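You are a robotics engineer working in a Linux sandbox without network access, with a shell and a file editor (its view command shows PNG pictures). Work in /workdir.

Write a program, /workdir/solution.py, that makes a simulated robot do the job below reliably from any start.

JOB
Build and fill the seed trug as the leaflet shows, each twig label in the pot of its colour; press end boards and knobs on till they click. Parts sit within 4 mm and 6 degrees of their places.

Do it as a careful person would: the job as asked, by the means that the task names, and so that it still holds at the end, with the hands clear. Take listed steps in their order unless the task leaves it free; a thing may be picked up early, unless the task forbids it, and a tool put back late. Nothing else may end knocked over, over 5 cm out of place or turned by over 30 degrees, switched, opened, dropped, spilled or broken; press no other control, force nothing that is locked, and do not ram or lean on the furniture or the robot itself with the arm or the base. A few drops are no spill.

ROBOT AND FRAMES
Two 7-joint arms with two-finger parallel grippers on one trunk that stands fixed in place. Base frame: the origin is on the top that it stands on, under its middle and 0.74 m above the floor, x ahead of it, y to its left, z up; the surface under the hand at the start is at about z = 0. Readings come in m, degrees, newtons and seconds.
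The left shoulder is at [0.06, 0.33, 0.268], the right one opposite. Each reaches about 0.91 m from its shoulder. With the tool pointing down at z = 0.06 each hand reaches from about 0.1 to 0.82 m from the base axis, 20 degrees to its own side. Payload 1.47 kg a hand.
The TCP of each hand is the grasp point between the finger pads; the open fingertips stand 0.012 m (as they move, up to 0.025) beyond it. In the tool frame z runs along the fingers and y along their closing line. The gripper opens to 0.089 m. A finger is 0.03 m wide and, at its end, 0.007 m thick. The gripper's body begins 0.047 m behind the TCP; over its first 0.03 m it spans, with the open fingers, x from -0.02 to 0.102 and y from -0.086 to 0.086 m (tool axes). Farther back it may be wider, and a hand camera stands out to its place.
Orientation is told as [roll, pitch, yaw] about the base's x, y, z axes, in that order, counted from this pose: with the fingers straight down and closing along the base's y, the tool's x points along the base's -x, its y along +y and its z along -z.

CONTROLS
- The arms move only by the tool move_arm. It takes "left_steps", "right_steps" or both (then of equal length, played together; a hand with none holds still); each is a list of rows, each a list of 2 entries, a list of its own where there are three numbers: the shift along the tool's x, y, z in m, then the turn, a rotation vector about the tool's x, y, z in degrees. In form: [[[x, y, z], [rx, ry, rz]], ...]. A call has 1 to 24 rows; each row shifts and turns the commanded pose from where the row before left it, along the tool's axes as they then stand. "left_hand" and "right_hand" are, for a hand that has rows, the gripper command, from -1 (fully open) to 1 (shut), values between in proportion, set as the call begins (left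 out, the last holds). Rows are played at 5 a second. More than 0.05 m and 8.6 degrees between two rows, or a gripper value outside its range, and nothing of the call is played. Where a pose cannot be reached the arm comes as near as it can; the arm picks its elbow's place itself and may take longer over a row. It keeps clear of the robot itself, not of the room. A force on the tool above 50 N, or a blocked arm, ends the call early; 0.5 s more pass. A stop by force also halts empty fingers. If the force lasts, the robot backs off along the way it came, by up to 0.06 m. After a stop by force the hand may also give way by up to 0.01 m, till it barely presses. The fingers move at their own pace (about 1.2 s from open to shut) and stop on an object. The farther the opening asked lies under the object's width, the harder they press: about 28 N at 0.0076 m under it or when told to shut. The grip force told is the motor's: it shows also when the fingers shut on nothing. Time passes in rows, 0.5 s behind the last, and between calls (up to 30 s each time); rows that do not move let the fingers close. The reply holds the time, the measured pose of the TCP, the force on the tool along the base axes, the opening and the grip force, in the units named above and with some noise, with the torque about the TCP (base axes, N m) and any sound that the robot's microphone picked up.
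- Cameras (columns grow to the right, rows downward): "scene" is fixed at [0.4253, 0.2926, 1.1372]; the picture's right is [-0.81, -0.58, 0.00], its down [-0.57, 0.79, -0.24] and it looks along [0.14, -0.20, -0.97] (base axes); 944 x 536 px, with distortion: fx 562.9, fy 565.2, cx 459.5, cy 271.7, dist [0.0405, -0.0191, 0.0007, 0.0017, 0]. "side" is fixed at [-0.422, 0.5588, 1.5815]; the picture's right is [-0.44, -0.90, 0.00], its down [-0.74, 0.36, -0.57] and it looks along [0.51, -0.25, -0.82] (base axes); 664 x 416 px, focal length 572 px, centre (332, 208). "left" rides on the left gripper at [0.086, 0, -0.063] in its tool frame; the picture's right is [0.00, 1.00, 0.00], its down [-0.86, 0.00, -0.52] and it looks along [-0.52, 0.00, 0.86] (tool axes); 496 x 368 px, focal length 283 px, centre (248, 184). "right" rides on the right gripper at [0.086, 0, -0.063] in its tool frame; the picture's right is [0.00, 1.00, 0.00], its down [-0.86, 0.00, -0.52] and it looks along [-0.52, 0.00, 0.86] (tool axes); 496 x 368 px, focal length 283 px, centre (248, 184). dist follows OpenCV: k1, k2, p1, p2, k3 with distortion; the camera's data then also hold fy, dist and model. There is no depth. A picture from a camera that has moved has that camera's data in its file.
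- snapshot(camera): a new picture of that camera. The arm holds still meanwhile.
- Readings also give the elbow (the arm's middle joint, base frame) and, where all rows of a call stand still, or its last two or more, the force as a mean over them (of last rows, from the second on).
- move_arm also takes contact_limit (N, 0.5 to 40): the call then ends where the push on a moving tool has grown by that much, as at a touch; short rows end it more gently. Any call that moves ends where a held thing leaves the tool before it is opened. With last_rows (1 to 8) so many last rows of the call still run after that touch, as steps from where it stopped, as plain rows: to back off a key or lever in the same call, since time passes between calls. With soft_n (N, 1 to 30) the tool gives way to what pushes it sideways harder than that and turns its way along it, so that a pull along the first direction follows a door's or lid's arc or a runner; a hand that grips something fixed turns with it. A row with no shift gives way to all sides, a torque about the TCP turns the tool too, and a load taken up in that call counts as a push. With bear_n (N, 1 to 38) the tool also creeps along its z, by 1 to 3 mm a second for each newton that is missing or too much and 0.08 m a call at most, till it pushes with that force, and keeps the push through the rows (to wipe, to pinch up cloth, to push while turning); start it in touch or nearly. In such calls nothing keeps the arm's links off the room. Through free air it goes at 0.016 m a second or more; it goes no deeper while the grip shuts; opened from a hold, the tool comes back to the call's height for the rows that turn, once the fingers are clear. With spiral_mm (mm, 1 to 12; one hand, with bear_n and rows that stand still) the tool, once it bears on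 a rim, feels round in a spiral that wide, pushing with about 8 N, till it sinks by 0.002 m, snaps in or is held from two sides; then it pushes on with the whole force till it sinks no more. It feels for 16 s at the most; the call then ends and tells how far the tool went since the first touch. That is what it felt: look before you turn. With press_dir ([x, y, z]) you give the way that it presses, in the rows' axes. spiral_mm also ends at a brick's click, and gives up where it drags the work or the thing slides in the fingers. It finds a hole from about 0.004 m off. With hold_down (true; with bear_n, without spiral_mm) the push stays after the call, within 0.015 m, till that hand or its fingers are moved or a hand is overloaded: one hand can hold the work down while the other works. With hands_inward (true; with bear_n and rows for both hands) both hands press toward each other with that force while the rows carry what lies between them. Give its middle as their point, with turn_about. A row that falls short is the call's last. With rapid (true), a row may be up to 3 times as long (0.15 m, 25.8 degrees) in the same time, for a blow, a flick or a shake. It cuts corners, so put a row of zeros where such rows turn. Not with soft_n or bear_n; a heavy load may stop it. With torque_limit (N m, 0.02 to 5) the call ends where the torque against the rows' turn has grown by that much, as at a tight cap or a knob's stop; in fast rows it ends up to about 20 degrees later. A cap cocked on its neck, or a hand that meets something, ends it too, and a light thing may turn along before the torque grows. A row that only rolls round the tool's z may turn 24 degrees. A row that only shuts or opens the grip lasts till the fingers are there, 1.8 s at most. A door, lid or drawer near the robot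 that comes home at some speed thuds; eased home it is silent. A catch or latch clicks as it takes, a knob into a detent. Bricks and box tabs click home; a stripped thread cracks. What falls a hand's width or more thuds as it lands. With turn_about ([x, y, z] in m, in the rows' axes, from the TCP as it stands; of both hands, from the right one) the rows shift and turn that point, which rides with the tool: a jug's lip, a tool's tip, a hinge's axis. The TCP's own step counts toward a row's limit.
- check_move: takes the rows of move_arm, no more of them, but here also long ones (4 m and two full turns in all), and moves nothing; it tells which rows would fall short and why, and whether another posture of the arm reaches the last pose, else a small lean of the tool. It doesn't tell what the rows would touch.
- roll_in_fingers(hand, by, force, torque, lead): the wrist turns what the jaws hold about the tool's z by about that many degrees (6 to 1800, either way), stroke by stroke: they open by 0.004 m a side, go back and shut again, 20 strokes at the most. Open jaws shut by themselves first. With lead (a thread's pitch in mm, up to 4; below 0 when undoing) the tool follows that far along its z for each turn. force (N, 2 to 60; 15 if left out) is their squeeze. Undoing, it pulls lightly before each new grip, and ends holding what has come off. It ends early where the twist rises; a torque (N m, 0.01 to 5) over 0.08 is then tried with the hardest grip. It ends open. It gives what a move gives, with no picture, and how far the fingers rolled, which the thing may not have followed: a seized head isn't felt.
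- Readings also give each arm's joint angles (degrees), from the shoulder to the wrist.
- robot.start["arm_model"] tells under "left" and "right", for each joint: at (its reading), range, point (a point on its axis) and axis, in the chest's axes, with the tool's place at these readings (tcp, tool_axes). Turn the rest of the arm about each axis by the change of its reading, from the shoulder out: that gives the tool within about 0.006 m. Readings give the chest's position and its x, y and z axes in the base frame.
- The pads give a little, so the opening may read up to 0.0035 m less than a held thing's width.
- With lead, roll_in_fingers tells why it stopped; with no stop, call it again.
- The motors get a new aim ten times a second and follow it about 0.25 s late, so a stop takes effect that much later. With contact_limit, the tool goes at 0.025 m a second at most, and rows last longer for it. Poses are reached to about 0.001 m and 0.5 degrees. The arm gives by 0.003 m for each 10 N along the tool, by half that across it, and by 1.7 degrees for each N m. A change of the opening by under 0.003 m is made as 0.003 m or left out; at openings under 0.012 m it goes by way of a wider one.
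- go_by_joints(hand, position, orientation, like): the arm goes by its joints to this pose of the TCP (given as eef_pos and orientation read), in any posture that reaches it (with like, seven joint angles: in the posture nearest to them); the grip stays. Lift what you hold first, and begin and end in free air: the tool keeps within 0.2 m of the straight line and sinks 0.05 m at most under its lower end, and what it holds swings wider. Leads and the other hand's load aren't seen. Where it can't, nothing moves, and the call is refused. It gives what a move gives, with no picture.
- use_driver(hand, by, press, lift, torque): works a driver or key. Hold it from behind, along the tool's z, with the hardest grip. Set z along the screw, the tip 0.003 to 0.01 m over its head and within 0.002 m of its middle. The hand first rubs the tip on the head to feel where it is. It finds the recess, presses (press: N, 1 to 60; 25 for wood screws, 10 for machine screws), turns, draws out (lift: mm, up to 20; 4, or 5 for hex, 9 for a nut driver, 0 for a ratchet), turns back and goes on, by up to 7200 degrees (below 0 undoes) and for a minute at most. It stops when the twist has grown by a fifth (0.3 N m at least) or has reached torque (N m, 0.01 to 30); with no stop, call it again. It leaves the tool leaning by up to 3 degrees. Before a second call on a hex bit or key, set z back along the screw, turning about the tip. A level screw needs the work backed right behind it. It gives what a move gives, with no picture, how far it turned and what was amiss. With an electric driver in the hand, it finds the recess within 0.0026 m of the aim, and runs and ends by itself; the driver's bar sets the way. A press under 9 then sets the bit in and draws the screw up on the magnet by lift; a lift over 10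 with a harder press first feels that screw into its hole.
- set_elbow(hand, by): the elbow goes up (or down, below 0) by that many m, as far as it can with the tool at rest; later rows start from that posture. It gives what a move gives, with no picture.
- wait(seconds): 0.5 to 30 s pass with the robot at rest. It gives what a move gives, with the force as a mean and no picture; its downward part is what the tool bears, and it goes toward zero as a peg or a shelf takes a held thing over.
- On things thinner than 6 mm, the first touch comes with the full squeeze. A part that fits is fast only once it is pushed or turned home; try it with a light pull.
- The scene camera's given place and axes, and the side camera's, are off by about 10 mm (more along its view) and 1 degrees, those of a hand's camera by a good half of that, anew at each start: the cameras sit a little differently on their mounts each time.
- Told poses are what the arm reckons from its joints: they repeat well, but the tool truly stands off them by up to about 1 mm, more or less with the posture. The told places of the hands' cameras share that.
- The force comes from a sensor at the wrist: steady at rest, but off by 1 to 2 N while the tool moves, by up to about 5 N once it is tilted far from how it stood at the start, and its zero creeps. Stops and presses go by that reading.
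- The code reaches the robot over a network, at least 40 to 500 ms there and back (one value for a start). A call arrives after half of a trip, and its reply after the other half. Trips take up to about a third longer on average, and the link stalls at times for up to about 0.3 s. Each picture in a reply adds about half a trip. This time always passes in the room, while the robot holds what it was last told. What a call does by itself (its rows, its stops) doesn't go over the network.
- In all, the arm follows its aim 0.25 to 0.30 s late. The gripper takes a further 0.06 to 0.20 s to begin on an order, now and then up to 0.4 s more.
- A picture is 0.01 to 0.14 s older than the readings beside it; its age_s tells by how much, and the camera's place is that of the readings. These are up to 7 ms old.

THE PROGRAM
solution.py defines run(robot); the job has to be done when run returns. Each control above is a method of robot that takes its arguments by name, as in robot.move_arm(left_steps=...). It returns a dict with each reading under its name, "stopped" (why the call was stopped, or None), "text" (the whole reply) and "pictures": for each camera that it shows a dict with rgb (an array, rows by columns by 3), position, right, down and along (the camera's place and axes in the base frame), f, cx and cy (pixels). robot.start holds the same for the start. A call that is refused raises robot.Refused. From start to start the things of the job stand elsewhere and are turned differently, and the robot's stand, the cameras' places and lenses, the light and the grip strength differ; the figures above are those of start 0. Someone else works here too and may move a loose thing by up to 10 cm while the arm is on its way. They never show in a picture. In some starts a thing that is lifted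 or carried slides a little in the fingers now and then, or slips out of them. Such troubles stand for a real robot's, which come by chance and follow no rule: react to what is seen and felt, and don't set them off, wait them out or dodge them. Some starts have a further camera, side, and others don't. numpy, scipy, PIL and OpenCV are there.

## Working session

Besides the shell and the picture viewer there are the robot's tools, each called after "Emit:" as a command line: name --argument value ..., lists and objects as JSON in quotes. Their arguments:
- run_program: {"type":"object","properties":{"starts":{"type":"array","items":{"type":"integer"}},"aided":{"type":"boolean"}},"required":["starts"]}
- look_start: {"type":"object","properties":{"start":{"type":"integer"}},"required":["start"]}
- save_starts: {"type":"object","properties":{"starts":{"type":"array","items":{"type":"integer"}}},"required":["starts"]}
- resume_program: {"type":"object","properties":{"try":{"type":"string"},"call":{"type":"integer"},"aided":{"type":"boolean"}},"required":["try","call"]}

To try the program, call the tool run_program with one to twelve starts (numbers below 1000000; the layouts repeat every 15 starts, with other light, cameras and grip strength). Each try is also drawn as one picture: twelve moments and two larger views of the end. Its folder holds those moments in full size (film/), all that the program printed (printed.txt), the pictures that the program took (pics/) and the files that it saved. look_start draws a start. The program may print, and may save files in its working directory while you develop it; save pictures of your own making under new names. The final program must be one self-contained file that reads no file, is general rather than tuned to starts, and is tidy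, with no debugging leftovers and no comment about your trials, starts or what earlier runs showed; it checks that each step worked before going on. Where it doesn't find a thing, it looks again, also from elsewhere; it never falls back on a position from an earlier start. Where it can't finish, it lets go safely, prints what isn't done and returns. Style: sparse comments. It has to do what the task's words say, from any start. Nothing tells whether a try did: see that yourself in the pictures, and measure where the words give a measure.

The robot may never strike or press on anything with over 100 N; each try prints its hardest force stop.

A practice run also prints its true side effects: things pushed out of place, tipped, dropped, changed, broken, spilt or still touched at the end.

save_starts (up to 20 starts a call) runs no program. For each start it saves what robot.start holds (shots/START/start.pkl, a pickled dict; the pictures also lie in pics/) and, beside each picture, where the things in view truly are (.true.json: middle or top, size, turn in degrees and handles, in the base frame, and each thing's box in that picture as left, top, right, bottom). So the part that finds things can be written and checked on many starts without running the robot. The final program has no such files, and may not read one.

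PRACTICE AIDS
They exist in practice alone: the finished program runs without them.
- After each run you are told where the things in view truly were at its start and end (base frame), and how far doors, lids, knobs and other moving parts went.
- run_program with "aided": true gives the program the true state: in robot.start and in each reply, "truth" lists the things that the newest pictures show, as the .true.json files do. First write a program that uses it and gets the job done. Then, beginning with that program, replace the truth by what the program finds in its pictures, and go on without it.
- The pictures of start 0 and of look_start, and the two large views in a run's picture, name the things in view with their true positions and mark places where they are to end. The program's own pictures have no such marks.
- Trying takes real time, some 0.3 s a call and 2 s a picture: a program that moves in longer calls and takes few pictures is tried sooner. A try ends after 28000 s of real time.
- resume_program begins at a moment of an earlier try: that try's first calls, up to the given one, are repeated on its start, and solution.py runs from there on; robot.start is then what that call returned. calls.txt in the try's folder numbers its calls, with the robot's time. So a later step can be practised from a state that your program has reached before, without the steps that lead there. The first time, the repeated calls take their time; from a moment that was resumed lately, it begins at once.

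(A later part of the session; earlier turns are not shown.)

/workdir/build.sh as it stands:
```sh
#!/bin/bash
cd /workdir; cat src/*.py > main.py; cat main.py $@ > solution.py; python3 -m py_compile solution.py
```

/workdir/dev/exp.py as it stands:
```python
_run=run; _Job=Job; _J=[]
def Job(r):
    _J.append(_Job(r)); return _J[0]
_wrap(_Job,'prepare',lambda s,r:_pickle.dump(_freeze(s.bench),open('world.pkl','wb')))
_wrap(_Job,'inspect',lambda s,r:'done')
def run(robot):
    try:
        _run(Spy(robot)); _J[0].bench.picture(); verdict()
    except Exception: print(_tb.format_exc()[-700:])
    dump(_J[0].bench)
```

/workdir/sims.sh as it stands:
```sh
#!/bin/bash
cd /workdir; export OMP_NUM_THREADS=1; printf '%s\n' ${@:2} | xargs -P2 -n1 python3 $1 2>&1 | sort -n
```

```bash
cd /workdir && time timeout 570 ./sims.sh t_sim.py 1 3 4 7 9 13 14; cat dev/drop.py dev/cfg.py dev/floors.py; cat brief.sh
```

```text
1: 371 calls 652s robot, 71s cpu | 
3: 392 calls 683s robot, 79s cpu | 
4: 369 calls 645s robot, 66s cpu | 
7: 388 calls 695s robot, 82s cpu | blue pot left t40 c6.3
9: 376 calls 661s robot, 77s cpu | 
13: 398 calls 690s robot, 97s cpu | pot plate left t20 c6.8
14: 417 calls 749s robot, 78s cpu | white pot right t50 c7.7

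def _layout(robot):
    fl=[t for t in (robot.start['truth']['things'] if isinstance(robot.start['truth'],dict) else robot.start['truth']) if t['name']=='trug floor']
    return min(range(15),key=lambda n:np.hypot(*np.subtract(FLOORS[n],fl[0]['centre'][:2]))) if fl else -1
_pick=_Job.pick; _count={}; _rng=np.random.default_rng(int(_time.time()*1e3)%100000)
def _pick2(s,plan):
    _pick(s,plan); t,h=plan.thing,plan.hand
    if not hasattr(s,'cfg'): s.cfg=DROPS.get(_layout(s.bench.robot),{})
    if getattr(t,'was',0): return
    t.was=1; _count[t.shape]=n=_count.get(t.shape,0)+1; tilt=s.cfg.get((t.shape,n))
    if tilt is None: return
    a=_rng.uniform(0,2*np.pi); ax=np.array([np.cos(a),np.sin(a),0]) if t.shape not in (END,SLAT) else t.pose[:3,0]*_rng.choice([-1,1])
    P=raised(plan.take.tool,_rng.uniform(.04,.06)); P[:3,:3]=Rotation.from_rotvec(ax*np.radians(tilt)).as_matrix()@P[:3,:3]
    h.glide(P,contact_limit=5); h.held=None; h.set_opening(h.opening+.03); h.way_out=plan.take.above[2,3]; s.bench.lose(t)
    raise Trouble(f'DROPPED {t} tilt {tilt}')
_Job.pick=_pick2
_steps=leaflet_steps
def leaflet_steps(*a):
    cfg=DROPS.get(_layout(_J[0].bench.robot),{}); return _steps(*a)[:cfg.get('stop')]
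_L={(LABEL,1):0,(LABEL,3):25,(LABEL,5):10,(KNOB,1):40,(KNOB,2):0,(POT,2):20}
DROPS={0:_L,1:_L,6:{(END,1):0,(END,2):12,'stop':2},9:{(END,1):10,(END,2):25,'stop':2},4:{(SLAT,1):0,(SLAT,2):20,'stop':4},10:{(SLAT,1):10,(SLAT,2):0,'stop':4}}
FLOORS= [[0.509, 0.02], [0.496, 0.037], [0.486, 0.024], [0.456, 0.104], [0.475, 0.032], [0.425, -0.017], [0.488, 0.124], [0.444, 0.221], [0.59, 0.025], [0.491, 0.013], [0.486, 0.111], [0.434, -0.116], [0.478, 0.019], [0.601, 0.01], [0.491, 0.181]]
#!/bin/bash
grep -E "plan_for|LEFT|FITS|SAY|HELD|spot|bears_out|NOWATCH|explore|heard|find_again|NONE|left the|missing|spira|REFUSED" runs/$1*/log.txt | sed -E 's/np.float64\(([0-9]\.[0-9]{0,2})[0-9]*\)/\1/; s/ cpu[0-9.]+//' | cut -c1-${2:-170}
real	4m56.020s
user	9m3.191s
sys	0m5.439s
```

```bash
cd /workdir && ./build.sh dev/00_log.py dev/exp.py
```

```text
(no output)
```

Emit:
run_program --starts '[45,46,47,48,50,51,53,55,56,57]' --aided true

```text
start 45: the program ran to its end; ended at 1168 s after 616 calls; force stops 0; side effects: none; picture: runs/030_start45/film.png
truly, at the start (base frame, m): trug floor middle [0.509, 0.02, 0.016], turned 0.0 degrees; side slat middle [0.189, -0.046, 0.029], turned 174.0 degrees; side slat middle [0.183, -0.098, 0.029], turned 174.0 degrees; pot plate middle [0.772, -0.035, 0.012], turned 177.0 degrees; red thumb pot middle [0.835, 0.201, 0.023], turned 154.0 degrees; red twig label middle [0.207, 0.035, 0.049], turned 173.0 degrees; yellow thumb pot middle [0.1, 0.133, 0.023], turned -73.0 degrees; yellow twig label middle [0.088, 0.05, 0.049], turned 173.0 degrees; blue thumb pot middle [0.229, -0.213, 0.023], turned -89.0 degrees; blue twig label middle [0.286, 0.025, 0.049], turned 173.0 degrees; purple thumb pot middle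 [0.216, 0.153, 0.023], turned 89.0 degrees; purple twig label middle [0.128, 0.045, 0.049], turned 173.0 degrees; white thumb pot middle [0.503, 0.222, 0.023], turned 51.0 degrees; white twig label middle [0.167, 0.04, 0.049], turned 173.0 degrees; green thumb pot middle [0.62, 0.287, 0.023], turned 168.0 degrees; green twig label middle [0.247, 0.03, 0.049], turned 173.0 degrees
truly, at the end (base frame, m): trug floor middle [0.508, 0.02, 0.016], turned 0.0 degrees; side slat middle [0.508, 0.09, 0.033], turned -180.0 degrees; side slat middle [0.508, -0.05, 0.033], turned 180.0 degrees; pot plate middle [0.508, 0.019, 0.035], turned 180.0 degrees; red thumb pot middle [0.574, -0.015, 0.037], turned 133.0 degrees; red twig label middle [0.574, -0.016, 0.07], turned -152.0 degrees; yellow thumb pot middle [0.508, -0.014, 0.037], turned -126.0 degrees; yellow twig label middle [0.508, -0.014, 0.07], turned -179.0 degrees; blue thumb pot middle [0.442, -0.015, 0.037], turned -77.0 degrees; blue twig label middle [0.442, -0.014, 0.07], turned 168.0 degrees; purple thumb pot middle [0.573, 0.055, 0.037], turned 81.0 degrees; purple twig label middle [0.573, 0.055, 0.07], turned -168.0 degrees; white thumb pot middle [0.508, 0.055, 0.037], turned -139.0 degrees; white twig label middle [0.507, 0.055, 0.07], turned 176.0 degrees; green thumb pot middle [0.441, 0.054, 0.037], turned -113.0 degrees; green twig label middle [0.44, 0.053, 0.07], turned 131.0 degrees
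blue label: the blue label is no longer over its place
The trug is built and filled.
TRUE board x0, slat x2 0.5/0, plate x1 1.0/0, b pot x6 1.4/0, label x6 2.8/0, andle x0, knob x0
real 874 s cpu 162 s

start 46: the program ran to its end; ended at 1215 s after 654 calls; force stops 0; side effects: none; picture: runs/030_start46/film.png
truly, at the start (base frame, m): trug floor middle [0.496, 0.037, 0.016], turned 174.0 degrees; side slat middle [0.193, -0.119, 0.029], turned 171.0 degrees; side slat middle [0.185, -0.17, 0.029], turned 171.0 degrees; pot plate middle [0.755, -0.022, 0.012], turned 180.0 degrees; red thumb pot middle [0.859, 0.095, 0.023], turned -100.0 degrees; red twig label middle [0.247, -0.037, 0.049], turned -180.0 degrees; yellow thumb pot middle [0.459, 0.231, 0.023], turned -129.0 degrees; yellow twig label middle [0.127, -0.038, 0.049], turned -180.0 degrees; blue thumb pot middle [0.276, 0.287, 0.023], turned -94.0 degrees; blue twig label middle [0.327, -0.037, 0.049], turned -180.0 degrees; purple thumb pot middle [0.252, 0.16, 0.023], turned 23.0 degrees; purple twig label middle [0.167, -0.038, 0.049], turned -180.0 degrees; white thumb pot middle [0.668, 0.266, 0.023], turned -144.0 degrees; white twig label middle [0.207, -0.038, 0.049], turned -180.0 degrees; green thumb pot middle [0.717, 0.145, 0.023], turned 153.0 degrees; green twig label middle [0.287, -0.037, 0.049], turned -180.0 degrees
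truly, at the end (base frame, m): trug floor middle [0.496, 0.037, 0.016], turned 175.0 degrees; side slat middle [0.489, -0.033, 0.033], turned 174.0 degrees; side slat middle [0.503, 0.106, 0.033], turned 175.0 degrees; pot plate middle [0.496, 0.037, 0.035], turned 174.0 degrees; red thumb pot middle [0.559, -0.005, 0.037], turned -123.0 degrees; red twig label middle [0.56, -0.005, 0.07], turned -37.0 degrees; yellow thumb pot middle [0.493, 0.002, 0.037], turned 132.0 degrees; yellow twig label middle [0.493, 0.003, 0.07], turned -95.0 degrees; blue thumb pot middle [0.426, 0.008, 0.037], turned -90.0 degrees; blue twig label middle [0.427, 0.006, 0.07], turned -154.0 degrees; purple thumb pot middle [0.565, 0.066, 0.037], turned 15.0 degrees; purple twig label middle [0.565, 0.066, 0.07], turned -177.0 degrees; white thumb pot middle [0.5, 0.071, 0.037], turned 148.0 degrees; white twig label middle [0.5, 0.071, 0.07], turned -94.0 degrees; green thumb pot middle [0.434, 0.078, 0.037], turned 9.0 degrees; green twig label middle [0.433, 0.077, 0.07], turned -141.0 degrees
blue pot: the blue pot does not sit right
blue pot: no way to take the blue pot
blue pot: no way to take the blue pot
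blue pot: no way to take the blue pot
blue pot: no way to take the blue pot
blue pot: no way to take the blue pot
blue pot: no way to take the blue pot
blue pot: no way to take the blue pot
blue pot: no way to take the blue pot
blue pot: no way to take the blue pot
blue pot: no way to take the blue pot
blue pot: no way to take the blue pot
blue pot: no way to take the blue pot
blue pot: no way to take the blue pot
blue pot: no way to take the blue pot
blue pot: no way to take the blue pot
blue pot: no way to take the blue pot
Stopped: gave up on the blue pot.
Not done: blue pot.
TRUE board x0, slat x2 1.4/0, plate x1 0.0/0, b pot x6 1.4/0, label x6 1.9/4, andle x0, knob x0
real 931 s cpu 190 s

start 47: the program ran to its end; ended at 1474 s after 733 calls; force stops 0; side effects: none; picture: runs/030_start47/film.png
truly, at the start (base frame, m): trug floor middle [0.487, 0.025, 0.016], turned -178.0 degrees; side slat middle [0.198, -0.038, 0.029], turned 176.0 degrees; side slat middle [0.195, -0.09, 0.029], turned 176.0 degrees; pot plate middle [0.746, -0.041, 0.012], turned -180.0 degrees; red thumb pot middle [0.664, 0.1, 0.023], turned -39.0 degrees; red twig label middle [0.238, 0.041, 0.049], turned 169.0 degrees; yellow thumb pot middle [0.442, 0.183, 0.023], turned -71.0 degrees; yellow twig label middle [0.12, 0.064, 0.049], turned 169.0 degrees; blue thumb pot middle [0.208, 0.241, 0.023], turned 140.0 degrees; blue twig label middle [0.316, 0.025, 0.049], turned 169.0 degrees; purple thumb pot middle [0.305, -0.145, 0.023], turned 11.0 degrees; purple twig label middle [0.159, 0.056, 0.049], turned 169.0 degrees; white thumb pot middle [0.606, 0.207, 0.023], turned -84.0 degrees; white twig label middle [0.198, 0.048, 0.049], turned 169.0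 degrees; green thumb pot middle [0.912, 0.132, 0.023], turned -4.0 degrees; green twig label middle [0.277, 0.033, 0.049], turned 169.0 degrees
truly, at the end (base frame, m): trug floor middle [0.486, 0.025, 0.016], turned -178.0 degrees; side slat middle [0.484, 0.095, 0.033], turned -178.0 degrees; side slat middle [0.489, -0.046, 0.033], turned -178.0 degrees; pot plate middle [0.487, 0.024, 0.035], turned -178.0 degrees; red thumb pot middle [0.553, -0.008, 0.037], turned -61.0 degrees; red twig label middle [0.553, -0.007, 0.07], turned -146.0 degrees; yellow thumb pot middle [0.488, -0.01, 0.037], turned -32.0 degrees; yellow twig label middle [0.487, -0.01, 0.07], turned 159.0 degrees; blue thumb pot middle [0.423, -0.013, 0.037], turned -163.0 degrees; blue twig label middle [0.423, -0.013, 0.07], turned 162.0 degrees; purple thumb pot middle [0.551, 0.062, 0.037], turned -14.0 degrees; purple twig label middle [0.55, 0.062, 0.07], turned 150.0 degrees; white thumb pot middle [0.486, 0.061, 0.037], turned -128.0 degrees; white twig label middle [0.486, 0.061, 0.07], turned -161.0 degrees; green thumb pot middle [0.42, 0.058, 0.037], turned -16.0 degrees; green twig label middle [0.42, 0.058, 0.07], turned 166.0 degrees
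yellow pot: the yellow pot slipped out of the right hand
knob: the fingers did not get to the knob
knob: the fingers did not get to the knob
knob: the fingers did not get to the knob
knob: the fingers did not get to the knob
knob: the fingers did not get to the knob
The trug is built and filled.
TRUE board x0, slat x2 1.1/0, plate x1 1.4/0, b pot x6 1.9/0, label x6 1.9/0, andle x0, knob x0
real 1012 s cpu 186 s

start 48: the program ran to its end; ended at 1218 s after 656 calls; force stops 0; side effects: none; picture: runs/030_start48/film.png
truly, at the start (base frame, m): trug floor middle [0.456, 0.104, 0.016], turned -88.0 degrees; side slat middle [0.192, -0.037, 0.029], turned 179.0 degrees; side slat middle [0.191, -0.089, 0.029], turned 179.0 degrees; pot plate middle [0.737, 0.013, 0.012], turned -165.0 degrees; red thumb pot middle [0.867, 0.168, 0.023], turned -97.0 degrees; red twig label middle [0.196, 0.066, 0.049], turned -179.0 degrees; yellow thumb pot middle [0.236, 0.156, 0.023], turned 157.0 degrees; yellow twig label middle [0.076, 0.064, 0.049], turned -179.0 degrees; blue thumb pot middle [0.13, -0.196, 0.023], turned 86.0 degrees; blue twig label middle [0.276, 0.068, 0.049], turned -179.0 degrees; purple thumb pot middle [0.221, 0.276, 0.023], turned 23.0 degrees; purple twig label middle [0.116, 0.065, 0.049], turned -179.0 degrees; white thumb pot middle [0.737, 0.19, 0.023], turned -103.0 degrees; white twig label middle [0.156, 0.066, 0.049], turned -179.0 degrees; green thumb pot middle [0.601, 0.192, 0.023], turned -141.0 degrees; green twig label middle [0.236, 0.067, 0.049], turned -179.0 degrees
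truly, at the end (base frame, m): trug floor middle [0.456, 0.104, 0.016], turned -88.0 degrees; side slat middle [0.526, 0.107, 0.033], turned -88.0 degrees; side slat middle [0.386, 0.101, 0.033], turned -88.0 degrees; pot plate middle [0.456, 0.105, 0.035], turned -88.0 degrees; red thumb pot middle [0.488, 0.171, 0.037], turned -23.0 degrees; red twig label middle [0.487, 0.171, 0.07], turned -120.0 degrees; yellow thumb pot middle [0.493, 0.108, 0.037], turned 167.0 degrees; yellow twig label middle [0.492, 0.106, 0.07], turned -159.0 degrees; blue thumb pot middle [0.493, 0.039, 0.037], turned 141.0 degrees; blue twig label middle [0.492, 0.039, 0.07], turned 164.0 degrees; purple thumb pot middle [0.418, 0.169, 0.037], turned -19.0 degrees; purple twig label middle [0.419, 0.17, 0.07], turned 165.0 degrees; white thumb pot middle [0.421, 0.103, 0.037], turned -84.0 degrees; white twig label middle [0.422, 0.104, 0.07], turned -168.0 degrees; green thumb pot middle [0.424, 0.037, 0.037], turned 161.0 degrees; green twig label middle [0.423, 0.036, 0.07], turned 136.0 degrees
pot plate: the pot plate is no longer over its place
pot plate: the pot plate cannot be put in as it is held
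The trug is built and filled.
TRUE board x0, slat x2 0.8/0, plate x1 1.0/0, b pot x6 3.4/0, label x6 1.7/4, andle x0, knob x0
real 962 s cpu 197 s

start 50: the program ran to its end; ended at 470 s after 210 calls; force stops 0; side effects: none; picture: runs/030_start50/film.png
truly, at the start (base frame, m): trug floor middle [0.425, -0.017, 0.016], turned -3.0 degrees; side slat middle [0.713, 0.062, 0.029], turned -9.0 degrees; side slat middle [0.721, 0.114, 0.029], turned -9.0 degrees; pot plate middle [0.164, 0.023, 0.012], turned 6.0 degrees; red thumb pot middle [0.011, -0.114, 0.023], turned -25.0 degrees; red twig label middle [0.701, -0.043, 0.049], turned 5.0 degrees; yellow thumb pot middle [0.431, -0.192, 0.023], turned -23.0 degrees; yellow twig label middle [0.821, -0.032, 0.049], turned 5.0 degrees; blue thumb pot middle [0.536, -0.23, 0.023], turned -35.0 degrees; blue twig label middle [0.621, -0.051, 0.049], turned 5.0 degrees; purple thumb pot middle [0.779, -0.255, 0.023], turned 0.0 degrees; purple twig label middle [0.781, -0.036, 0.049], turned 5.0 degrees; white thumb pot middle [0.213, -0.169, 0.023], turned -144.0 degrees; white twig label middle [0.741, -0.04, 0.049], turned 5.0 degrees; green thumb pot middle [0.181, -0.304, 0.023], turned 55.0 degrees; green twig label middle [0.661, -0.047, 0.049], turned 5.0 degrees
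truly, at the end (base frame, m): trug floor middle [0.425, -0.017, 0.016], turned -3.0 degrees; side slat middle [0.716, 0.082, 0.022], turned -8.0 degrees; side slat middle [0.428, 0.054, 0.033], turned -3.0 degrees; pot plate middle [0.164, 0.023, 0.012], turned 6.0 degrees; red thumb pot middle [0.011, -0.114, 0.023], turned -25.0 degrees; red twig label middle [0.701, -0.043, 0.049], turned 5.0 degrees; yellow thumb pot middle [0.431, -0.192, 0.023], turned -23.0 degrees; yellow twig label middle [0.821, -0.032, 0.049], turned 5.0 degrees; blue thumb pot middle [0.536, -0.23, 0.023], turned -35.0 degrees; blue twig label middle [0.621, -0.051, 0.049], turned 5.0 degrees; purple thumb pot middle [0.779, -0.255, 0.023], turned 0.0 degrees; purple twig label middle [0.781, -0.036, 0.049], turned 5.0 degrees; white thumb pot middle [0.213, -0.169, 0.023], turned -144.0 degrees; white twig label middle [0.741, -0.04, 0.049], turned 5.0 degrees; green thumb pot middle [0.181, -0.304, 0.023], turned 55.0 degrees; green twig label middle [0.661, -0.047, 0.049], turned 5.0 degrees
slat: the slat slipped out of the left hand
slat: no way to take the slat
slat: no way to take the slat
slat: no way to take the slat
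slat: no way to take the slat
slat: no way to take the slat
slat: no way to take the slat
slat: no way to take the slat
slat: no way to take the slat
slat: no way to take the slat
slat: no way to take the slat
slat: no way to take the slat
slat: no way to take the slat
slat: no way to take the slat
slat: no way to take the slat
slat: no way to take the slat
Stopped: gave up on the slat.
Not done: slat, pot plate, red pot, yellow pot, blue pot, purple pot, white pot, green pot, red label, yellow label, blue label, purple label, white label, green label, handle, knob, knob.
TRUE board x0, slat x1 1.2/0, plate x0, b pot x0, label x0, andle x0, knob x0
real 462 s cpu 99 s

start 51: the program ran to its end; ended at 1391 s after 699 calls; force stops 0; side effects: none; picture: runs/030_start51/film.png
truly, at the start (base frame, m): trug floor middle [0.488, 0.125, 0.016], turned -172.0 degrees; side slat middle [0.222, -0.049, 0.029], turned 178.0 degrees; side slat middle [0.22, -0.101, 0.029], turned 178.0 degrees; pot plate middle [0.769, -0.028, 0.012], turned -171.0 degrees; red thumb pot middle [0.844, 0.216, 0.023], turned 81.0 degrees; red twig label middle [0.214, 0.032, 0.049], turned -178.0 degrees; yellow thumb pot middle [0.196, 0.23, 0.023], turned -122.0 degrees; yellow twig label middle [0.094, 0.028, 0.049], turned -178.0 degrees; blue thumb pot middle [0.21, -0.207, 0.023], turned 44.0 degrees; blue twig label middle [0.294, 0.035, 0.049], turned -178.0 degrees; purple thumb pot middle [0.287, 0.208, 0.023], turned -121.0 degrees; purple twig label middle [0.134, 0.029, 0.049], turned -178.0 degrees; white thumb pot middle [0.663, 0.276, 0.023], turned -62.0 degrees; white twig label middle [0.174, 0.031, 0.049], turned -178.0 degrees; green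 thumb pot middle [0.748, 0.139, 0.023], turned -115.0 degrees; green twig label middle [0.254, 0.034, 0.049], turned -178.0 degrees
truly, at the end (base frame, m): trug floor middle [0.488, 0.125, 0.016], turned -172.0 degrees; side slat middle [0.479, 0.195, 0.033], turned -172.0 degrees; side slat middle [0.498, 0.056, 0.033], turned -172.0 degrees; pot plate middle [0.489, 0.126, 0.035], turned -172.0 degrees; red thumb pot middle [0.559, 0.099, 0.037], turned 87.0 degrees; red twig label middle [0.559, 0.099, 0.07], turned -177.0 degrees; yellow thumb pot middle [0.492, 0.091, 0.037], turned -167.0 degrees; yellow twig label middle [0.492, 0.091, 0.07], turned -152.0 degrees; blue thumb pot middle [0.427, 0.082, 0.037], turned 42.0 degrees; blue twig label middle [0.427, 0.081, 0.07], turned -161.0 degrees; purple thumb pot middle [0.549, 0.17, 0.037], turned -151.0 degrees; purple twig label middle [0.55, 0.168, 0.07], turned -131.0 degrees; white thumb pot middle [0.484, 0.16, 0.037], turned -50.0 degrees; white twig label middle [0.484, 0.16, 0.07], turned -123.0 degrees; green thumb pot middle [0.418, 0.152, 0.037], turned 12.0 degrees; green twig label middle [0.419, 0.153, 0.07], turned -172.0 degrees
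red label: the red label is no longer over its place
red label: the red label is no longer over its place
red label: the red label is no longer over its place
red label: the red label is no longer over its place
The trug is built and filled.
TRUE board x0, slat x2 1.0/0, plate x1 1.4/0, b pot x6 1.5/0, label x6 2.8/3, andle x0, knob x0
real 979 s cpu 177 s

start 53: the program ran to its end; ended at 388 s after 151 calls; force stops 0; side effects: none; picture: runs/030_start53/film.png
truly, at the start (base frame, m): trug floor middle [0.59, 0.025, 0.016], turned 180.0 degrees; side slat middle [0.254, -0.045, 0.029], turned -172.0 degrees; side slat middle [0.261, -0.096, 0.029], turned -172.0 degrees; pot plate middle [0.857, -0.007, 0.012], turned 153.0 degrees; red thumb pot middle [0.865, 0.176, 0.023], turned 108.0 degrees; red twig label middle [0.295, 0.034, 0.049], turned 178.0 degrees; yellow thumb pot middle [0.372, 0.204, 0.023], turned -154.0 degrees; yellow twig label middle [0.175, 0.038, 0.049], turned 178.0 degrees; blue thumb pot middle [0.31, 0.124, 0.023], turned -96.0 degrees; blue twig label middle [0.375, 0.032, 0.049], turned 178.0 degrees; purple thumb pot middle [0.282, -0.217, 0.023], turned 77.0 degrees; purple twig label middle [0.215, 0.037, 0.049], turned 178.0 degrees; white thumb pot middle [0.41, 0.119, 0.023], turned -133.0 degrees; white twig label middle [0.255, 0.036, 0.049], turned 178.0 degrees; green thumb pot middle [0.555, 0.167, 0.023], turned -87.0 degrees; green twig label middle [0.335, 0.033, 0.049], turned 178.0 degrees
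truly, at the end (base frame, m): trug floor middle [0.589, 0.024, 0.016], turned -180.0 degrees; side slat middle [0.589, 0.094, 0.033], turned 0.0 degrees; side slat middle [0.589, -0.046, 0.033], turned 180.0 degrees; pot plate middle [0.857, -0.007, 0.012], turned 153.0 degrees; red thumb pot middle [0.865, 0.176, 0.023], turned 108.0 degrees; red twig label middle [0.295, 0.034, 0.049], turned 178.0 degrees; yellow thumb pot middle [0.372, 0.204, 0.023], turned -154.0 degrees; yellow twig label middle [0.175, 0.038, 0.049], turned 178.0 degrees; blue thumb pot middle [0.31, 0.124, 0.023], turned -96.0 degrees; blue twig label middle [0.375, 0.032, 0.049], turned 178.0 degrees; purple thumb pot middle [0.282, -0.217, 0.023], turned 77.0 degrees; purple twig label middle [0.215, 0.037, 0.049], turned 178.0 degrees; white thumb pot middle [0.41, 0.119, 0.023], turned -133.0 degrees; white twig label middle [0.255, 0.036, 0.049], turned 178.0 degrees; green thumb pot middle [0.555, 0.167, 0.023], turned -87.0 degrees; green twig label middle [0.335, 0.033, 0.049], turned 178.0 degrees
pot plate: no way to take the pot plate
pot plate: no way to take the pot plate
pot plate: no way to take the pot plate
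pot plate: no way to take the pot plate
pot plate: no way to take the pot plate
pot plate: no way to take the pot plate
pot plate: no way to take the pot plate
pot plate: no way to take the pot plate
pot plate: no way to take the pot plate
pot plate: no way to take the pot plate
pot plate: no way to take the pot plate
pot plate: no way to take the pot plate
pot plate: no way to take the pot plate
pot plate: no way to take the pot plate
pot plate: no way to take the pot plate
pot plate: no way to take the pot plate
Stopped: gave up on the pot plate.
Not done: pot plate, red pot, yellow pot, blue pot, purple pot, white pot, green pot, red label, yellow label, blue label, purple label, white label, green label, handle, knob, knob.
TRUE board x0, slat x2 0.5/0, plate x0, b pot x0, label x0, andle x0, knob x0
real 462 s cpu 108 s

start 55: the program ran to its end; ended at 1473 s after 665 calls; force stops 0; side effects: none; picture: runs/030_start55/film.png
truly, at the start (base frame, m): trug floor middle [0.486, 0.111, 0.016], turned -74.0 degrees; side slat middle [0.185, -0.118, 0.029], turned -178.0 degrees; side slat middle [0.187, -0.17, 0.029], turned -178.0 degrees; pot plate middle [0.802, -0.015, 0.012], turned 170.0 degrees; red thumb pot middle [0.87, 0.284, 0.023], turned -122.0 degrees; red twig label middle [0.224, -0.023, 0.049], turned 174.0 degrees; yellow thumb pot middle [0.233, 0.292, 0.023], turned -61.0 degrees; yellow twig label middle [0.104, -0.012, 0.049], turned 174.0 degrees; blue thumb pot middle [0.331, 0.064, 0.023], turned 1.0 degrees; blue twig label middle [0.303, -0.031, 0.049], turned 174.0 degrees; purple thumb pot middle [0.239, 0.094, 0.023], turned -123.0 degrees; purple twig label middle [0.144, -0.016, 0.049], turned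 174.0 degrees; white thumb pot middle [0.668, 0.186, 0.023], turned 145.0 degrees; white twig label middle [0.184, -0.02, 0.049], turned 174.0 degrees; green thumb pot middle [0.69, 0.314, 0.023], turned 147.0 degrees; green twig label middle [0.264, -0.027, 0.049], turned 174.0 degrees
truly, at the end (base frame, m): trug floor middle [0.486, 0.111, 0.016], turned -74.0 degrees; side slat middle [0.553, 0.131, 0.033], turned -74.0 degrees; side slat middle [0.419, 0.092, 0.033], turned -74.0 degrees; pot plate middle [0.486, 0.112, 0.035], turned 106.0 degrees; red thumb pot middle [0.501, 0.184, 0.037], turned -54.0 degrees; red twig label middle [0.502, 0.183, 0.07], turned -106.0 degrees; yellow thumb pot middle [0.519, 0.121, 0.037], turned -177.0 degrees; yellow twig label middle [0.517, 0.123, 0.07], turned 156.0 degrees; blue thumb pot middle [0.537, 0.057, 0.037], turned -33.0 degrees; blue twig label middle [0.538, 0.057, 0.07], turned -163.0 degrees; purple thumb pot middle [0.435, 0.166, 0.037], turned -5.0 degrees; purple twig label middle [0.434, 0.167, 0.07], turned -103.0 degrees; white thumb pot middle [0.453, 0.102, 0.037], turned -180.0 degrees; white twig label middle [0.452, 0.102, 0.07], turned -77.0 degrees; green thumb pot middle [0.471, 0.038, 0.037], turned 74.0 degrees; green twig label middle [0.472, 0.038, 0.07], turned -131.0 degrees
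end board: the end board slipped out of the right hand
handle: the handle is no longer over its place
knob: the knob is no longer over its place
The trug is built and filled.
TRUE board x0, slat x2 1.0/0, plate x1 1.0/0, b pot x6 1.5/0, label x6 3.5/4, andle x0, knob x0
real 983 s cpu 176 s

start 56: the program ran to its end; ended at 1180 s after 660 calls; force stops 0; side effects: none; picture: runs/030_start56/film.png
truly, at the start (base frame, m): trug floor middle [0.434, -0.115, 0.016], turned -106.0 degrees; side slat middle [0.673, 0.095, 0.029], turned -17.0 degrees; side slat middle [0.688, 0.145, 0.029], turned -17.0 degrees; pot plate middle [0.194, 0.025, 0.012], turned 4.0 degrees; red thumb pot middle [0.093, -0.209, 0.023], turned 171.0 degrees; red twig label middle [0.692, -0.031, 0.049], turned 11.0 degrees; yellow thumb pot middle [0.709, -0.267, 0.023], turned 166.0 degrees; yellow twig label middle [0.809, -0.007, 0.049], turned 12.0 degrees; blue thumb pot middle [0.635, -0.197, 0.023], turned -87.0 degrees; blue twig label middle [0.613, -0.046, 0.049], turned 11.0 degrees; purple thumb pot middle [0.715, -0.163, 0.023], turned -77.0 degrees; purple twig label middle [0.77, -0.015, 0.049], turned 12.0 degrees; white thumb pot middle [0.082, -0.104, 0.023], turned 125.0 degrees; white twig label middle [0.731, -0.023, 0.049], turned 12.0 degrees; green thumb pot middle [0.258, -0.181, 0.023], turned 33.0 degrees; green twig label middle [0.653, -0.039, 0.049], turned 12.0 degrees
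truly, at the end (base frame, m): trug floor middle [0.434, -0.115, 0.016], turned -106.0 degrees; side slat middle [0.501, -0.135, 0.033], turned -106.0 degrees; side slat middle [0.366, -0.096, 0.033], turned -106.0 degrees; pot plate middle [0.434, -0.115, 0.035], turned 74.0 degrees; red thumb pot middle [0.486, -0.061, 0.037], turned -68.0 degrees; red twig label middle [0.486, -0.061, 0.07], turned 98.0 degrees; yellow thumb pot middle [0.467, -0.124, 0.037], turned -151.0 degrees; yellow twig label middle [0.467, -0.125, 0.07], turned 35.0 degrees; blue thumb pot middle [0.45, -0.189, 0.037], turned -36.0 degrees; blue twig label middle [0.451, -0.189, 0.07], turned -42.0 degrees; purple thumb pot middle [0.418, -0.041, 0.037], turned -24.0 degrees; purple twig label middle [0.418, -0.04, 0.07], turned 6.0 degrees; white thumb pot middle [0.4, -0.104, 0.037], turned -174.0 degrees; white twig label middle [0.4, -0.103, 0.07], turned 9.0 degrees; green thumb pot middle [0.382, -0.169, 0.037], turned 17.0 degrees; green twig label middle [0.382, -0.169, 0.07], turned -74.0 degrees
The trug is built and filled.
TRUE board x0, slat x2 1.0/0, plate x1 0.0/0, b pot x6 1.4/0, label x6 2.4/0, andle x0, knob x0
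real 912 s cpu 173 s

start 57: the program ran to its end; ended at 1170 s after 607 calls; force stops 0; side effects: none; picture: runs/030_start57/film.png
truly, at the start (base frame, m): trug floor middle [0.478, 0.02, 0.016], turned -178.0 degrees; side slat middle [0.208, -0.049, 0.029], turned 172.0 degrees; side slat middle [0.201, -0.101, 0.029], turned 172.0 degrees; pot plate middle [0.79, -0.004, 0.012], turned 164.0 degrees; red thumb pot middle [0.822, 0.212, 0.023], turned 95.0 degrees; red twig label middle [0.226, 0.027, 0.049], turned 174.0 degrees; yellow thumb pot middle [0.385, 0.18, 0.023], turned -106.0 degrees; yellow twig label middle [0.106, 0.039, 0.049], turned 174.0 degrees; blue thumb pot middle [0.197, 0.218, 0.023], turned -119.0 degrees; blue twig label middle [0.305, 0.019, 0.049], turned 174.0 degrees; purple thumb pot middle [0.088, 0.117, 0.023], turned 16.0 degrees; purple twig label middle [0.146, 0.035, 0.049], turned 174.0 degrees; white thumb pot middle [0.622, 0.237, 0.023], turned -128.0 degrees; white twig label middle [0.186, 0.031, 0.049], turned 174.0 degrees; green thumb pot middle [0.488, 0.244, 0.023], turned 174.0 degrees; green twig label middle [0.266, 0.023, 0.049], turned 174.0 degrees
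truly, at the end (base frame, m): trug floor middle [0.479, 0.019, 0.016], turned -177.0 degrees; side slat middle [0.476, 0.089, 0.033], turned -178.0 degrees; side slat middle [0.482, -0.051, 0.033], turned -177.0 degrees; pot plate middle [0.479, 0.019, 0.035], turned -177.0 degrees; red thumb pot middle [0.547, -0.013, 0.037], turned 70.0 degrees; red twig label middle [0.546, -0.014, 0.07], turned -149.0 degrees; yellow thumb pot middle [0.481, -0.017, 0.037], turned -83.0 degrees; yellow twig label middle [0.481, -0.017, 0.07], turned 170.0 degrees; blue thumb pot middle [0.413, -0.02, 0.037], turned -70.0 degrees; blue twig label middle [0.412, -0.02, 0.07], turned 144.0 degrees; purple thumb pot middle [0.545, 0.058, 0.037], turned -17.0 degrees; purple twig label middle [0.545, 0.058, 0.07], turned 119.0 degrees; white thumb pot middle [0.477, 0.055, 0.037], turned -120.0 degrees; white twig label middle [0.478, 0.055, 0.07], turned 118.0 degrees; green thumb pot middle [0.41, 0.049, 0.037], turned 88.0 degrees; green twig label middle [0.41, 0.049, 0.07], turned -179.0 degrees
The trug is built and filled.
TRUE board x0, slat x2 0.8/0, plate x1 0.0/0, b pot x6 2.0/0, label x6 3.0/0, andle x0, knob x0
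real 882 s cpu 162 s
```

```bash
cd /workdir; grep -c "leant" runs/030*/log.txt; cat L.sh; cat t_v.py; grep -n -m1 -B14 -A22 "slipped" runs/030_start50/log.txt | cut -c1-190; echo; grep -n -m1 -B10 -A6 "slipped" runs/030_start55/log.txt | cut -c1-190
```

```text
runs/030_start45/log.txt:0
runs/030_start46/log.txt:0
runs/030_start47/log.txt:0
runs/030_start48/log.txt:0
runs/030_start50/log.txt:0
runs/030_start51/log.txt:0
runs/030_start53/log.txt:0
runs/030_start55/log.txt:0
runs/030_start56/log.txt:0
runs/030_start57/log.txt:0
#!/bin/bash
# L.sh RUN from to [width]
awk -v a=$2 -v b=$3 '($1>=a && $1<=b)' runs/$1*/log.txt | sed -E 's/ cpu[0-9.]+//; s/\(the readings are.*//; s/; the commanded.*//; s/stopped in row [0-9]+ \([a-z]+ hand\): //; s/ +\. +/ /; s/, /,/g; s/ +/ /g' | { if [ -z "$Q" ]; then sed -E 's/q \[[^]]*\] ?//'; else cat; fi; } | cut -c1-${4:-170}
"""t_v.py RUN call[:after] ...  overlays the belief (at that call, or at a later picture) on the pictures"""
from lab import *
r=Run(sys.argv[1]); ims=[]; S=float(os.environ.get('S',1.3))
for c in sys.argv[2:]:
    c,_,w=c.partition(':'); v=r.view(int(c),w if w=='final' else int(w) if w and w!='x' else None)
    ims.append(draw(v,[] if w=='x' else r.bench.things,1.0 if v.size[0]>600 else S))
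sheet(ims,'v/a.png',cols=int(os.environ.get('C',2)) if len(ims)>1 else 1)
```

```bash
cd /workdir && cat dev/00_log.py | head -80; ./L.sh 030_start50 128 210 | head -60
```

```text
# ======== development only
import time as _time, pickle as _pickle, traceback as _tb
_T0=_time.time()
def pz(p): return '(%.1f %.1f %.1f y%.1f l%.1f)'%(*(p[:3,3]*1e3),yaw_of(p),lean_of(p))
def dz(a,b):
    d=untwist(inverse(a)@b); return '[%.1f %.1f %.1f | %.1f %.1f %.1f]'%(*(d[:3]*1e3),*np.degrees(d[3:]))
_LOG=[]; _TRUTH={}
def offsets(upto=10**9):
    """latest true offsets (mm, floor frame) of the parts that are near a seat"""
    last={}; fl=None
    for c in sorted(_TRUTH):
        if c>upto: break
        fl=next((t for t in _TRUTH[c] if t[0]=='trug floor'),fl)
        if not fl: continue
        F=inverse(flat(*fl[1][:2],0,fl[2]))
        for n,p,yaw,tilt in _TRUTH[c]:
            key=next((k for k in ('end board','slat','plate','thumb pot','label','handle','knob') if k in n and 'rack' not in n and 'holder' not in n),None)
            if not key or p is None: continue
            seats={'end board':[(x,0,74.5) for x in(105,-105)],'slat':[(0,y,32.5) for y in(70.2,-70.2)],'plate':[(0,0,35)],'thumb pot':[(*q,37) for q in POT_PLACES.values()],'label':[(*q,70) for q in POT_PLACES.values()],'handle':[(0,0,132)],'knob':[(x,0,148) for x in(105,-105)]}[key]
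            d=apply(F,p)*1e3-np.array(seats); k=np.linalg.norm(d,axis=1).argmin()
            if np.linalg.norm(d[k])<15: last[key,k]=(c,n,d[k],tilt)
    return last
def verdict():
    L=offsets()
    if not L: return
    o=[]
    for key in ('end board','slat','plate','thumb pot','label','handle','knob'):
        V=[v for (k,_),v in L.items() if k==key]
        o.append('%s x%d'%(key[-5:].strip(),len(V))+(' %.1f/%.0f'%(max(np.linalg.norm(v[2]) for v in V),max(v[3] or 0 for v in V)) if V else ''))
    print('TRUE',', '.join(o))
def log(*a):
    _LOG.append('%3d %s'%(Spy.calls,' '.join(map(str,a))))
    if len(_LOG)%20==0: flush()
def flush(): open('log.txt','w').write('\n'.join(_LOG)+'\n')
class Spy:
    calls=0; pics=[]
    def __init__(s,r): s.r=r; s.start=r.start; s.Refused=r.Refused
    def __getattr__(s,m):
        def f(**k):
            Spy.calls+=1
            try: o=getattr(s.r,m)(**k)
            except s.Refused as e: log('REFUSED',m,e); raise
            if m=='snapshot':
                T=o.get('truth') or []; T=T['things'] if isinstance(T,dict) else T
                _TRUTH[Spy.calls]=[(t['name'],t.get('centre') or t.get('top'),t.get('yaw'),t.get('tilt')) for t in T]; return o
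            h=k.get('hand') or ('left' if 'left_steps' in k else 'right')
            if m=='check_move': log('check',o['text']); return o
            extra=[l for l in o['text'].split('\n') if not l.startswith(('left_','right_','time','chest','left joints','right joints','stops so'))]
            log('  .',m[:4],h[0],len(k.get(h+'_steps',[])),' '.join(f'{a[:5]}={b:.2g}' for a,b in k.items() if isinstance(b,(int,float))),'t%.0f'%o['time'],
                (np.array(o[h+'_eef_pos'])*1e3).round(1).tolist(),'F',o[h+'_ft_force'],'w%.1f'%(o[h+'_grip_width']*1e3),'q',np.round(o[h+'_joint angles']).astype(int).tolist(),'miss%.0f'%abs(np.subtract(k['like'],o[h+'_joint angles'])).max() if 'like' in k else '',' | '.join(extra).replace('the force on the tool changed by as much as was asked; the commanded pose now lies on the row\'s line, as far along as the tool got','TOUCH')[:300])
            return o
        return f
def _draw(view,things,S=2):
    im=cv2.resize((255*(view.rgb/255)**.75).astype(np.uint8),None,fx=S,fy=S,interpolation=cv2.INTER_CUBIC)
    for t in things:
        e,o=view.visible_edges(t,solids(things,t))
        for u,k in zip((view.project(e['point'])+.5)*S-.5,o):
            cv2.circle(im,(int(round(u[0])),int(round(u[1]))),1,(255,0,255) if k else (0,255,255),-1)
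    return im
def _freeze(bench):
    return dict(things=[(t.shape.name,t.pose,t.colour,bench.things.index(t.carrier) if t.carrier in bench.things else -1,t.tints) for t in bench.things],
        cams={h.name:(h.camera.pose,h.camera.table) for h in bench.hands}|{'scene':(bench.scene.pose,bench.scene.table)},
        held={h.name:(bench.things.index(h.held),h.grip,h.held_width) for h in bench.hands if h.held},grasps={h.name:dict(vars(h.grasp)) for h in bench.hands if h.held},berth=bench.berth,
        state={k:v for k,v in bench.state.items() if k not in('pictures','truth','text')})
def _thaw(bench,d):
    shapes={s.name:s for s in (FLOOR,END,SLAT,PLATE,HANDLE,POT,LABEL,KNOB,END_RACK,SLAT_RACK,HOLDER,LEAFLET)}
    bench.things=[Thing(shapes[n],p) for n,p,*_ in d['things']]
    for t,(n,p,c,k,ti) in zip(bench.things,d['things']):
        t.colour,t.tints=c,list(ti)
        if k>=0: t.rest_on(bench.things[k])
    for h in bench.hands:
        h.camera.pose,h.camera.table=d['cams'][h.name]
        h.held=None
        if h.name in d['held']: k,h.grip,h.held_width=d['held'][h.name]; h.held=bench.things[k]
        if h.name in d.get('grasps',{}): h.grasp=Grasp.__new__(Grasp); vars(h.grasp).update(d['grasps'][h.name])
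    bench.scene.pose,bench.scene.table=d['cams']['scene']; bench.berth=d['berth']
_SNAPS={}
_pic=Bench.picture
128 move l 14 conta=5 t293 [428.7,53.4,75.4] F [-0.7,-0.4,-0.4] w8.0 
129 move l 14 conta=5 t296 [427.7,53.6,56.6] F [-1.1,-0.6,0.7] w8.0 TOUCH
129 insert LEFT [-0.3 -0.2 -0.6 | -0.1 -0.0 -0.0]
130 move l 1 left_=0.62 t298 [427.7,53.6,56.5] F [-0.8,-0.6,-0.1] w16.6 
131 move l 11 t301 [427.3,53.6,126.8] F [-0.6,-0.4,-0.2] w16.6 
132 PIC right
133 PIC left
133 FITS slat True [0.6 -1.0 0.6 | -1.5 -0.1 -0.1]
133 plan_for slat left tilt 0 cost 1.9 (712.9 62.4 12.0 y171.1 l0.0) 
134 move l 1 left_=0.46 t304 [427.2,53.6,126.6] F [-0.7,-0.5,-0.2] w24.0 
135 go_b l 0 t305 [427.8,53.5,217.5] F [-0.7,-0.3,0.1] w24.0 miss0 
136 go_b l 0 t308 [713.2,62.5,122.8] F [-0.6,-0.7,-0.1] w24.0 miss0 
137 PIC left
138 move l 13 conta=4 t312 [713.4,62.4,79.5] F [-0.6,-0.4,0.0] w24.0 
139 PIC left
140 move l 14 conta=3 t316 [713.6,62.1,51.9] F [-0.6,-0.4,0.1] w24.0 
141 move l 1 left_=1 t318 [713.6,62.1,52.0] F [-0.6,-0.6,0.0] w8.0 
142 move l 11 t320 [713.4,62.0,123.3] F [-0.6,-0.3,-0.2] w0.0 the held thing left the tool
143 move l 1 left_=-1 t323 [713.4,61.9,123.1] F [-0.7,-0.4,-0.2] w89.0 
144 go_b l 0 t324 [703.8,65.0,197.5] F [-1.1,-0.5,0.5] w89.0 miss0 
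145 PIC left
145 find_again slat rack False (716.6 87.9 -0.1 y171.1 l0.0)
145 spot slat 
146 PIC left
146 find_again slat rack False (716.6 87.9 -0.1 y171.1 l0.0)
146 spot slat 
147 go_b l 0 t330 [509.5,59.9,226.4] F [-3.5,-0.5,1.1] w89.0 miss2 
148 go_b l 0 t331 [509.9,59.3,185.7] F [-3.2,-0.6,1.3] w89.0 miss8 
149 PIC left
149 find_again slat rack False (716.6 87.9 -0.1 y171.1 l0.0)
149 spot slat 
150 go_b l 0 t334 [510.4,60.4,226.6] F [-3.6,-0.6,1.1] w89.0 miss2 
151 go_b l 0 t336 [749.8,59.5,185.9] F [-3.8,-0.6,1.2] w89.0 miss2 
152 PIC left
152 find_again slat rack False (716.6 87.9 -0.1 y171.1 l0.0)
152 spot slat 0.57 (1048.8 16.5 0.0 y89.4 l0.0) 0.56 (1078.9 12.8 4.0 y-90.1 l90.0) 0.56 (1049.2 13.2 34.0 y-90.2 l180.0)
152 bears_out slat False (1053.2 16.5 0.0 y89.9 l0.0)
152 bears_out slat False (1083.7 13.9 4.0 y89.7 l90.0)
153 go_b l 0 t340 [662.7,249.2,233.6] F [-0.5,-0.4,-0.2] w89.0 miss1 
154 PIC left
154 spot slat 0.48 (598.7 356.0 0.0 y93.0 l0.0) 0.47 (571.0 364.0 4.0 y90.7 l90.0) 0.46 (598.7 359.4 34.0 y92.6 l180.0)
155 go_b l 0 t344 [458.2,385.3,516.7] F [0.4,-0.1,0.2] w89.0 miss6 
156 go_b l 0 t346 [536.7,395.7,416.6] F [0.6,0.1,0.9] w89.0 miss0 
157 go_b l 0 t347 [586.5,402.3,336.5] F [0.8,0.3,0.1] w89.0 miss0 
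158 go_b l 0 t348 [613.7,491.4,266.9] F [1.0,0.0,0.5] w89.0 miss1 
159 go_b l 0 t350 [655.6,411.4,175.5] F [0.6,0.0,-0.1] w89.0 miss1 
160 PIC left
160 bears_out slat False (600.2 355.4 3.2 y91.8 l4.6)
161 PIC left
161 bears_out slat False (569.5 359.9 6.5 y92.0 l94.3)
162 go_b l 0 t353 [614.2,490.8,265.0] F [0.6,0.3,-0.3] w89.0 miss1 
163 go_b l 0 t356 [771.4,132.1,227.0] F [-3.2,-1.8,-0.9] w89.0 miss1 
164 go_b l 0 t358 [771.7,131.4,186.2] F [-3.1,-1.9,-0.8] w89.0 miss2 
165 PIC left
165 find_again slat rack False (716.6 87.9 -0.1 y171.1 l0.0)
165 spot slat 0.57 (807.7 399.1 34.0 y0.2 l180.0) 0.55 (834.5 399.2 0.0 y0.5 l0.0) 0.54 (865.1 428.7 4.0 y-0.4 l90.0)
165 bears_out slat False (807.4 403.0 34.0 y-180.0 l180.0)
166 go_b l 0 t362 [750.4,453.0,267.0] F [-1.8,-0.2,0.7] w89.0 miss1 
167 go_b l 0 t364 [780.1,458.3,176.1] F [-2.0,-0.5,0.1] w89.0 miss1 
168 PIC left
```

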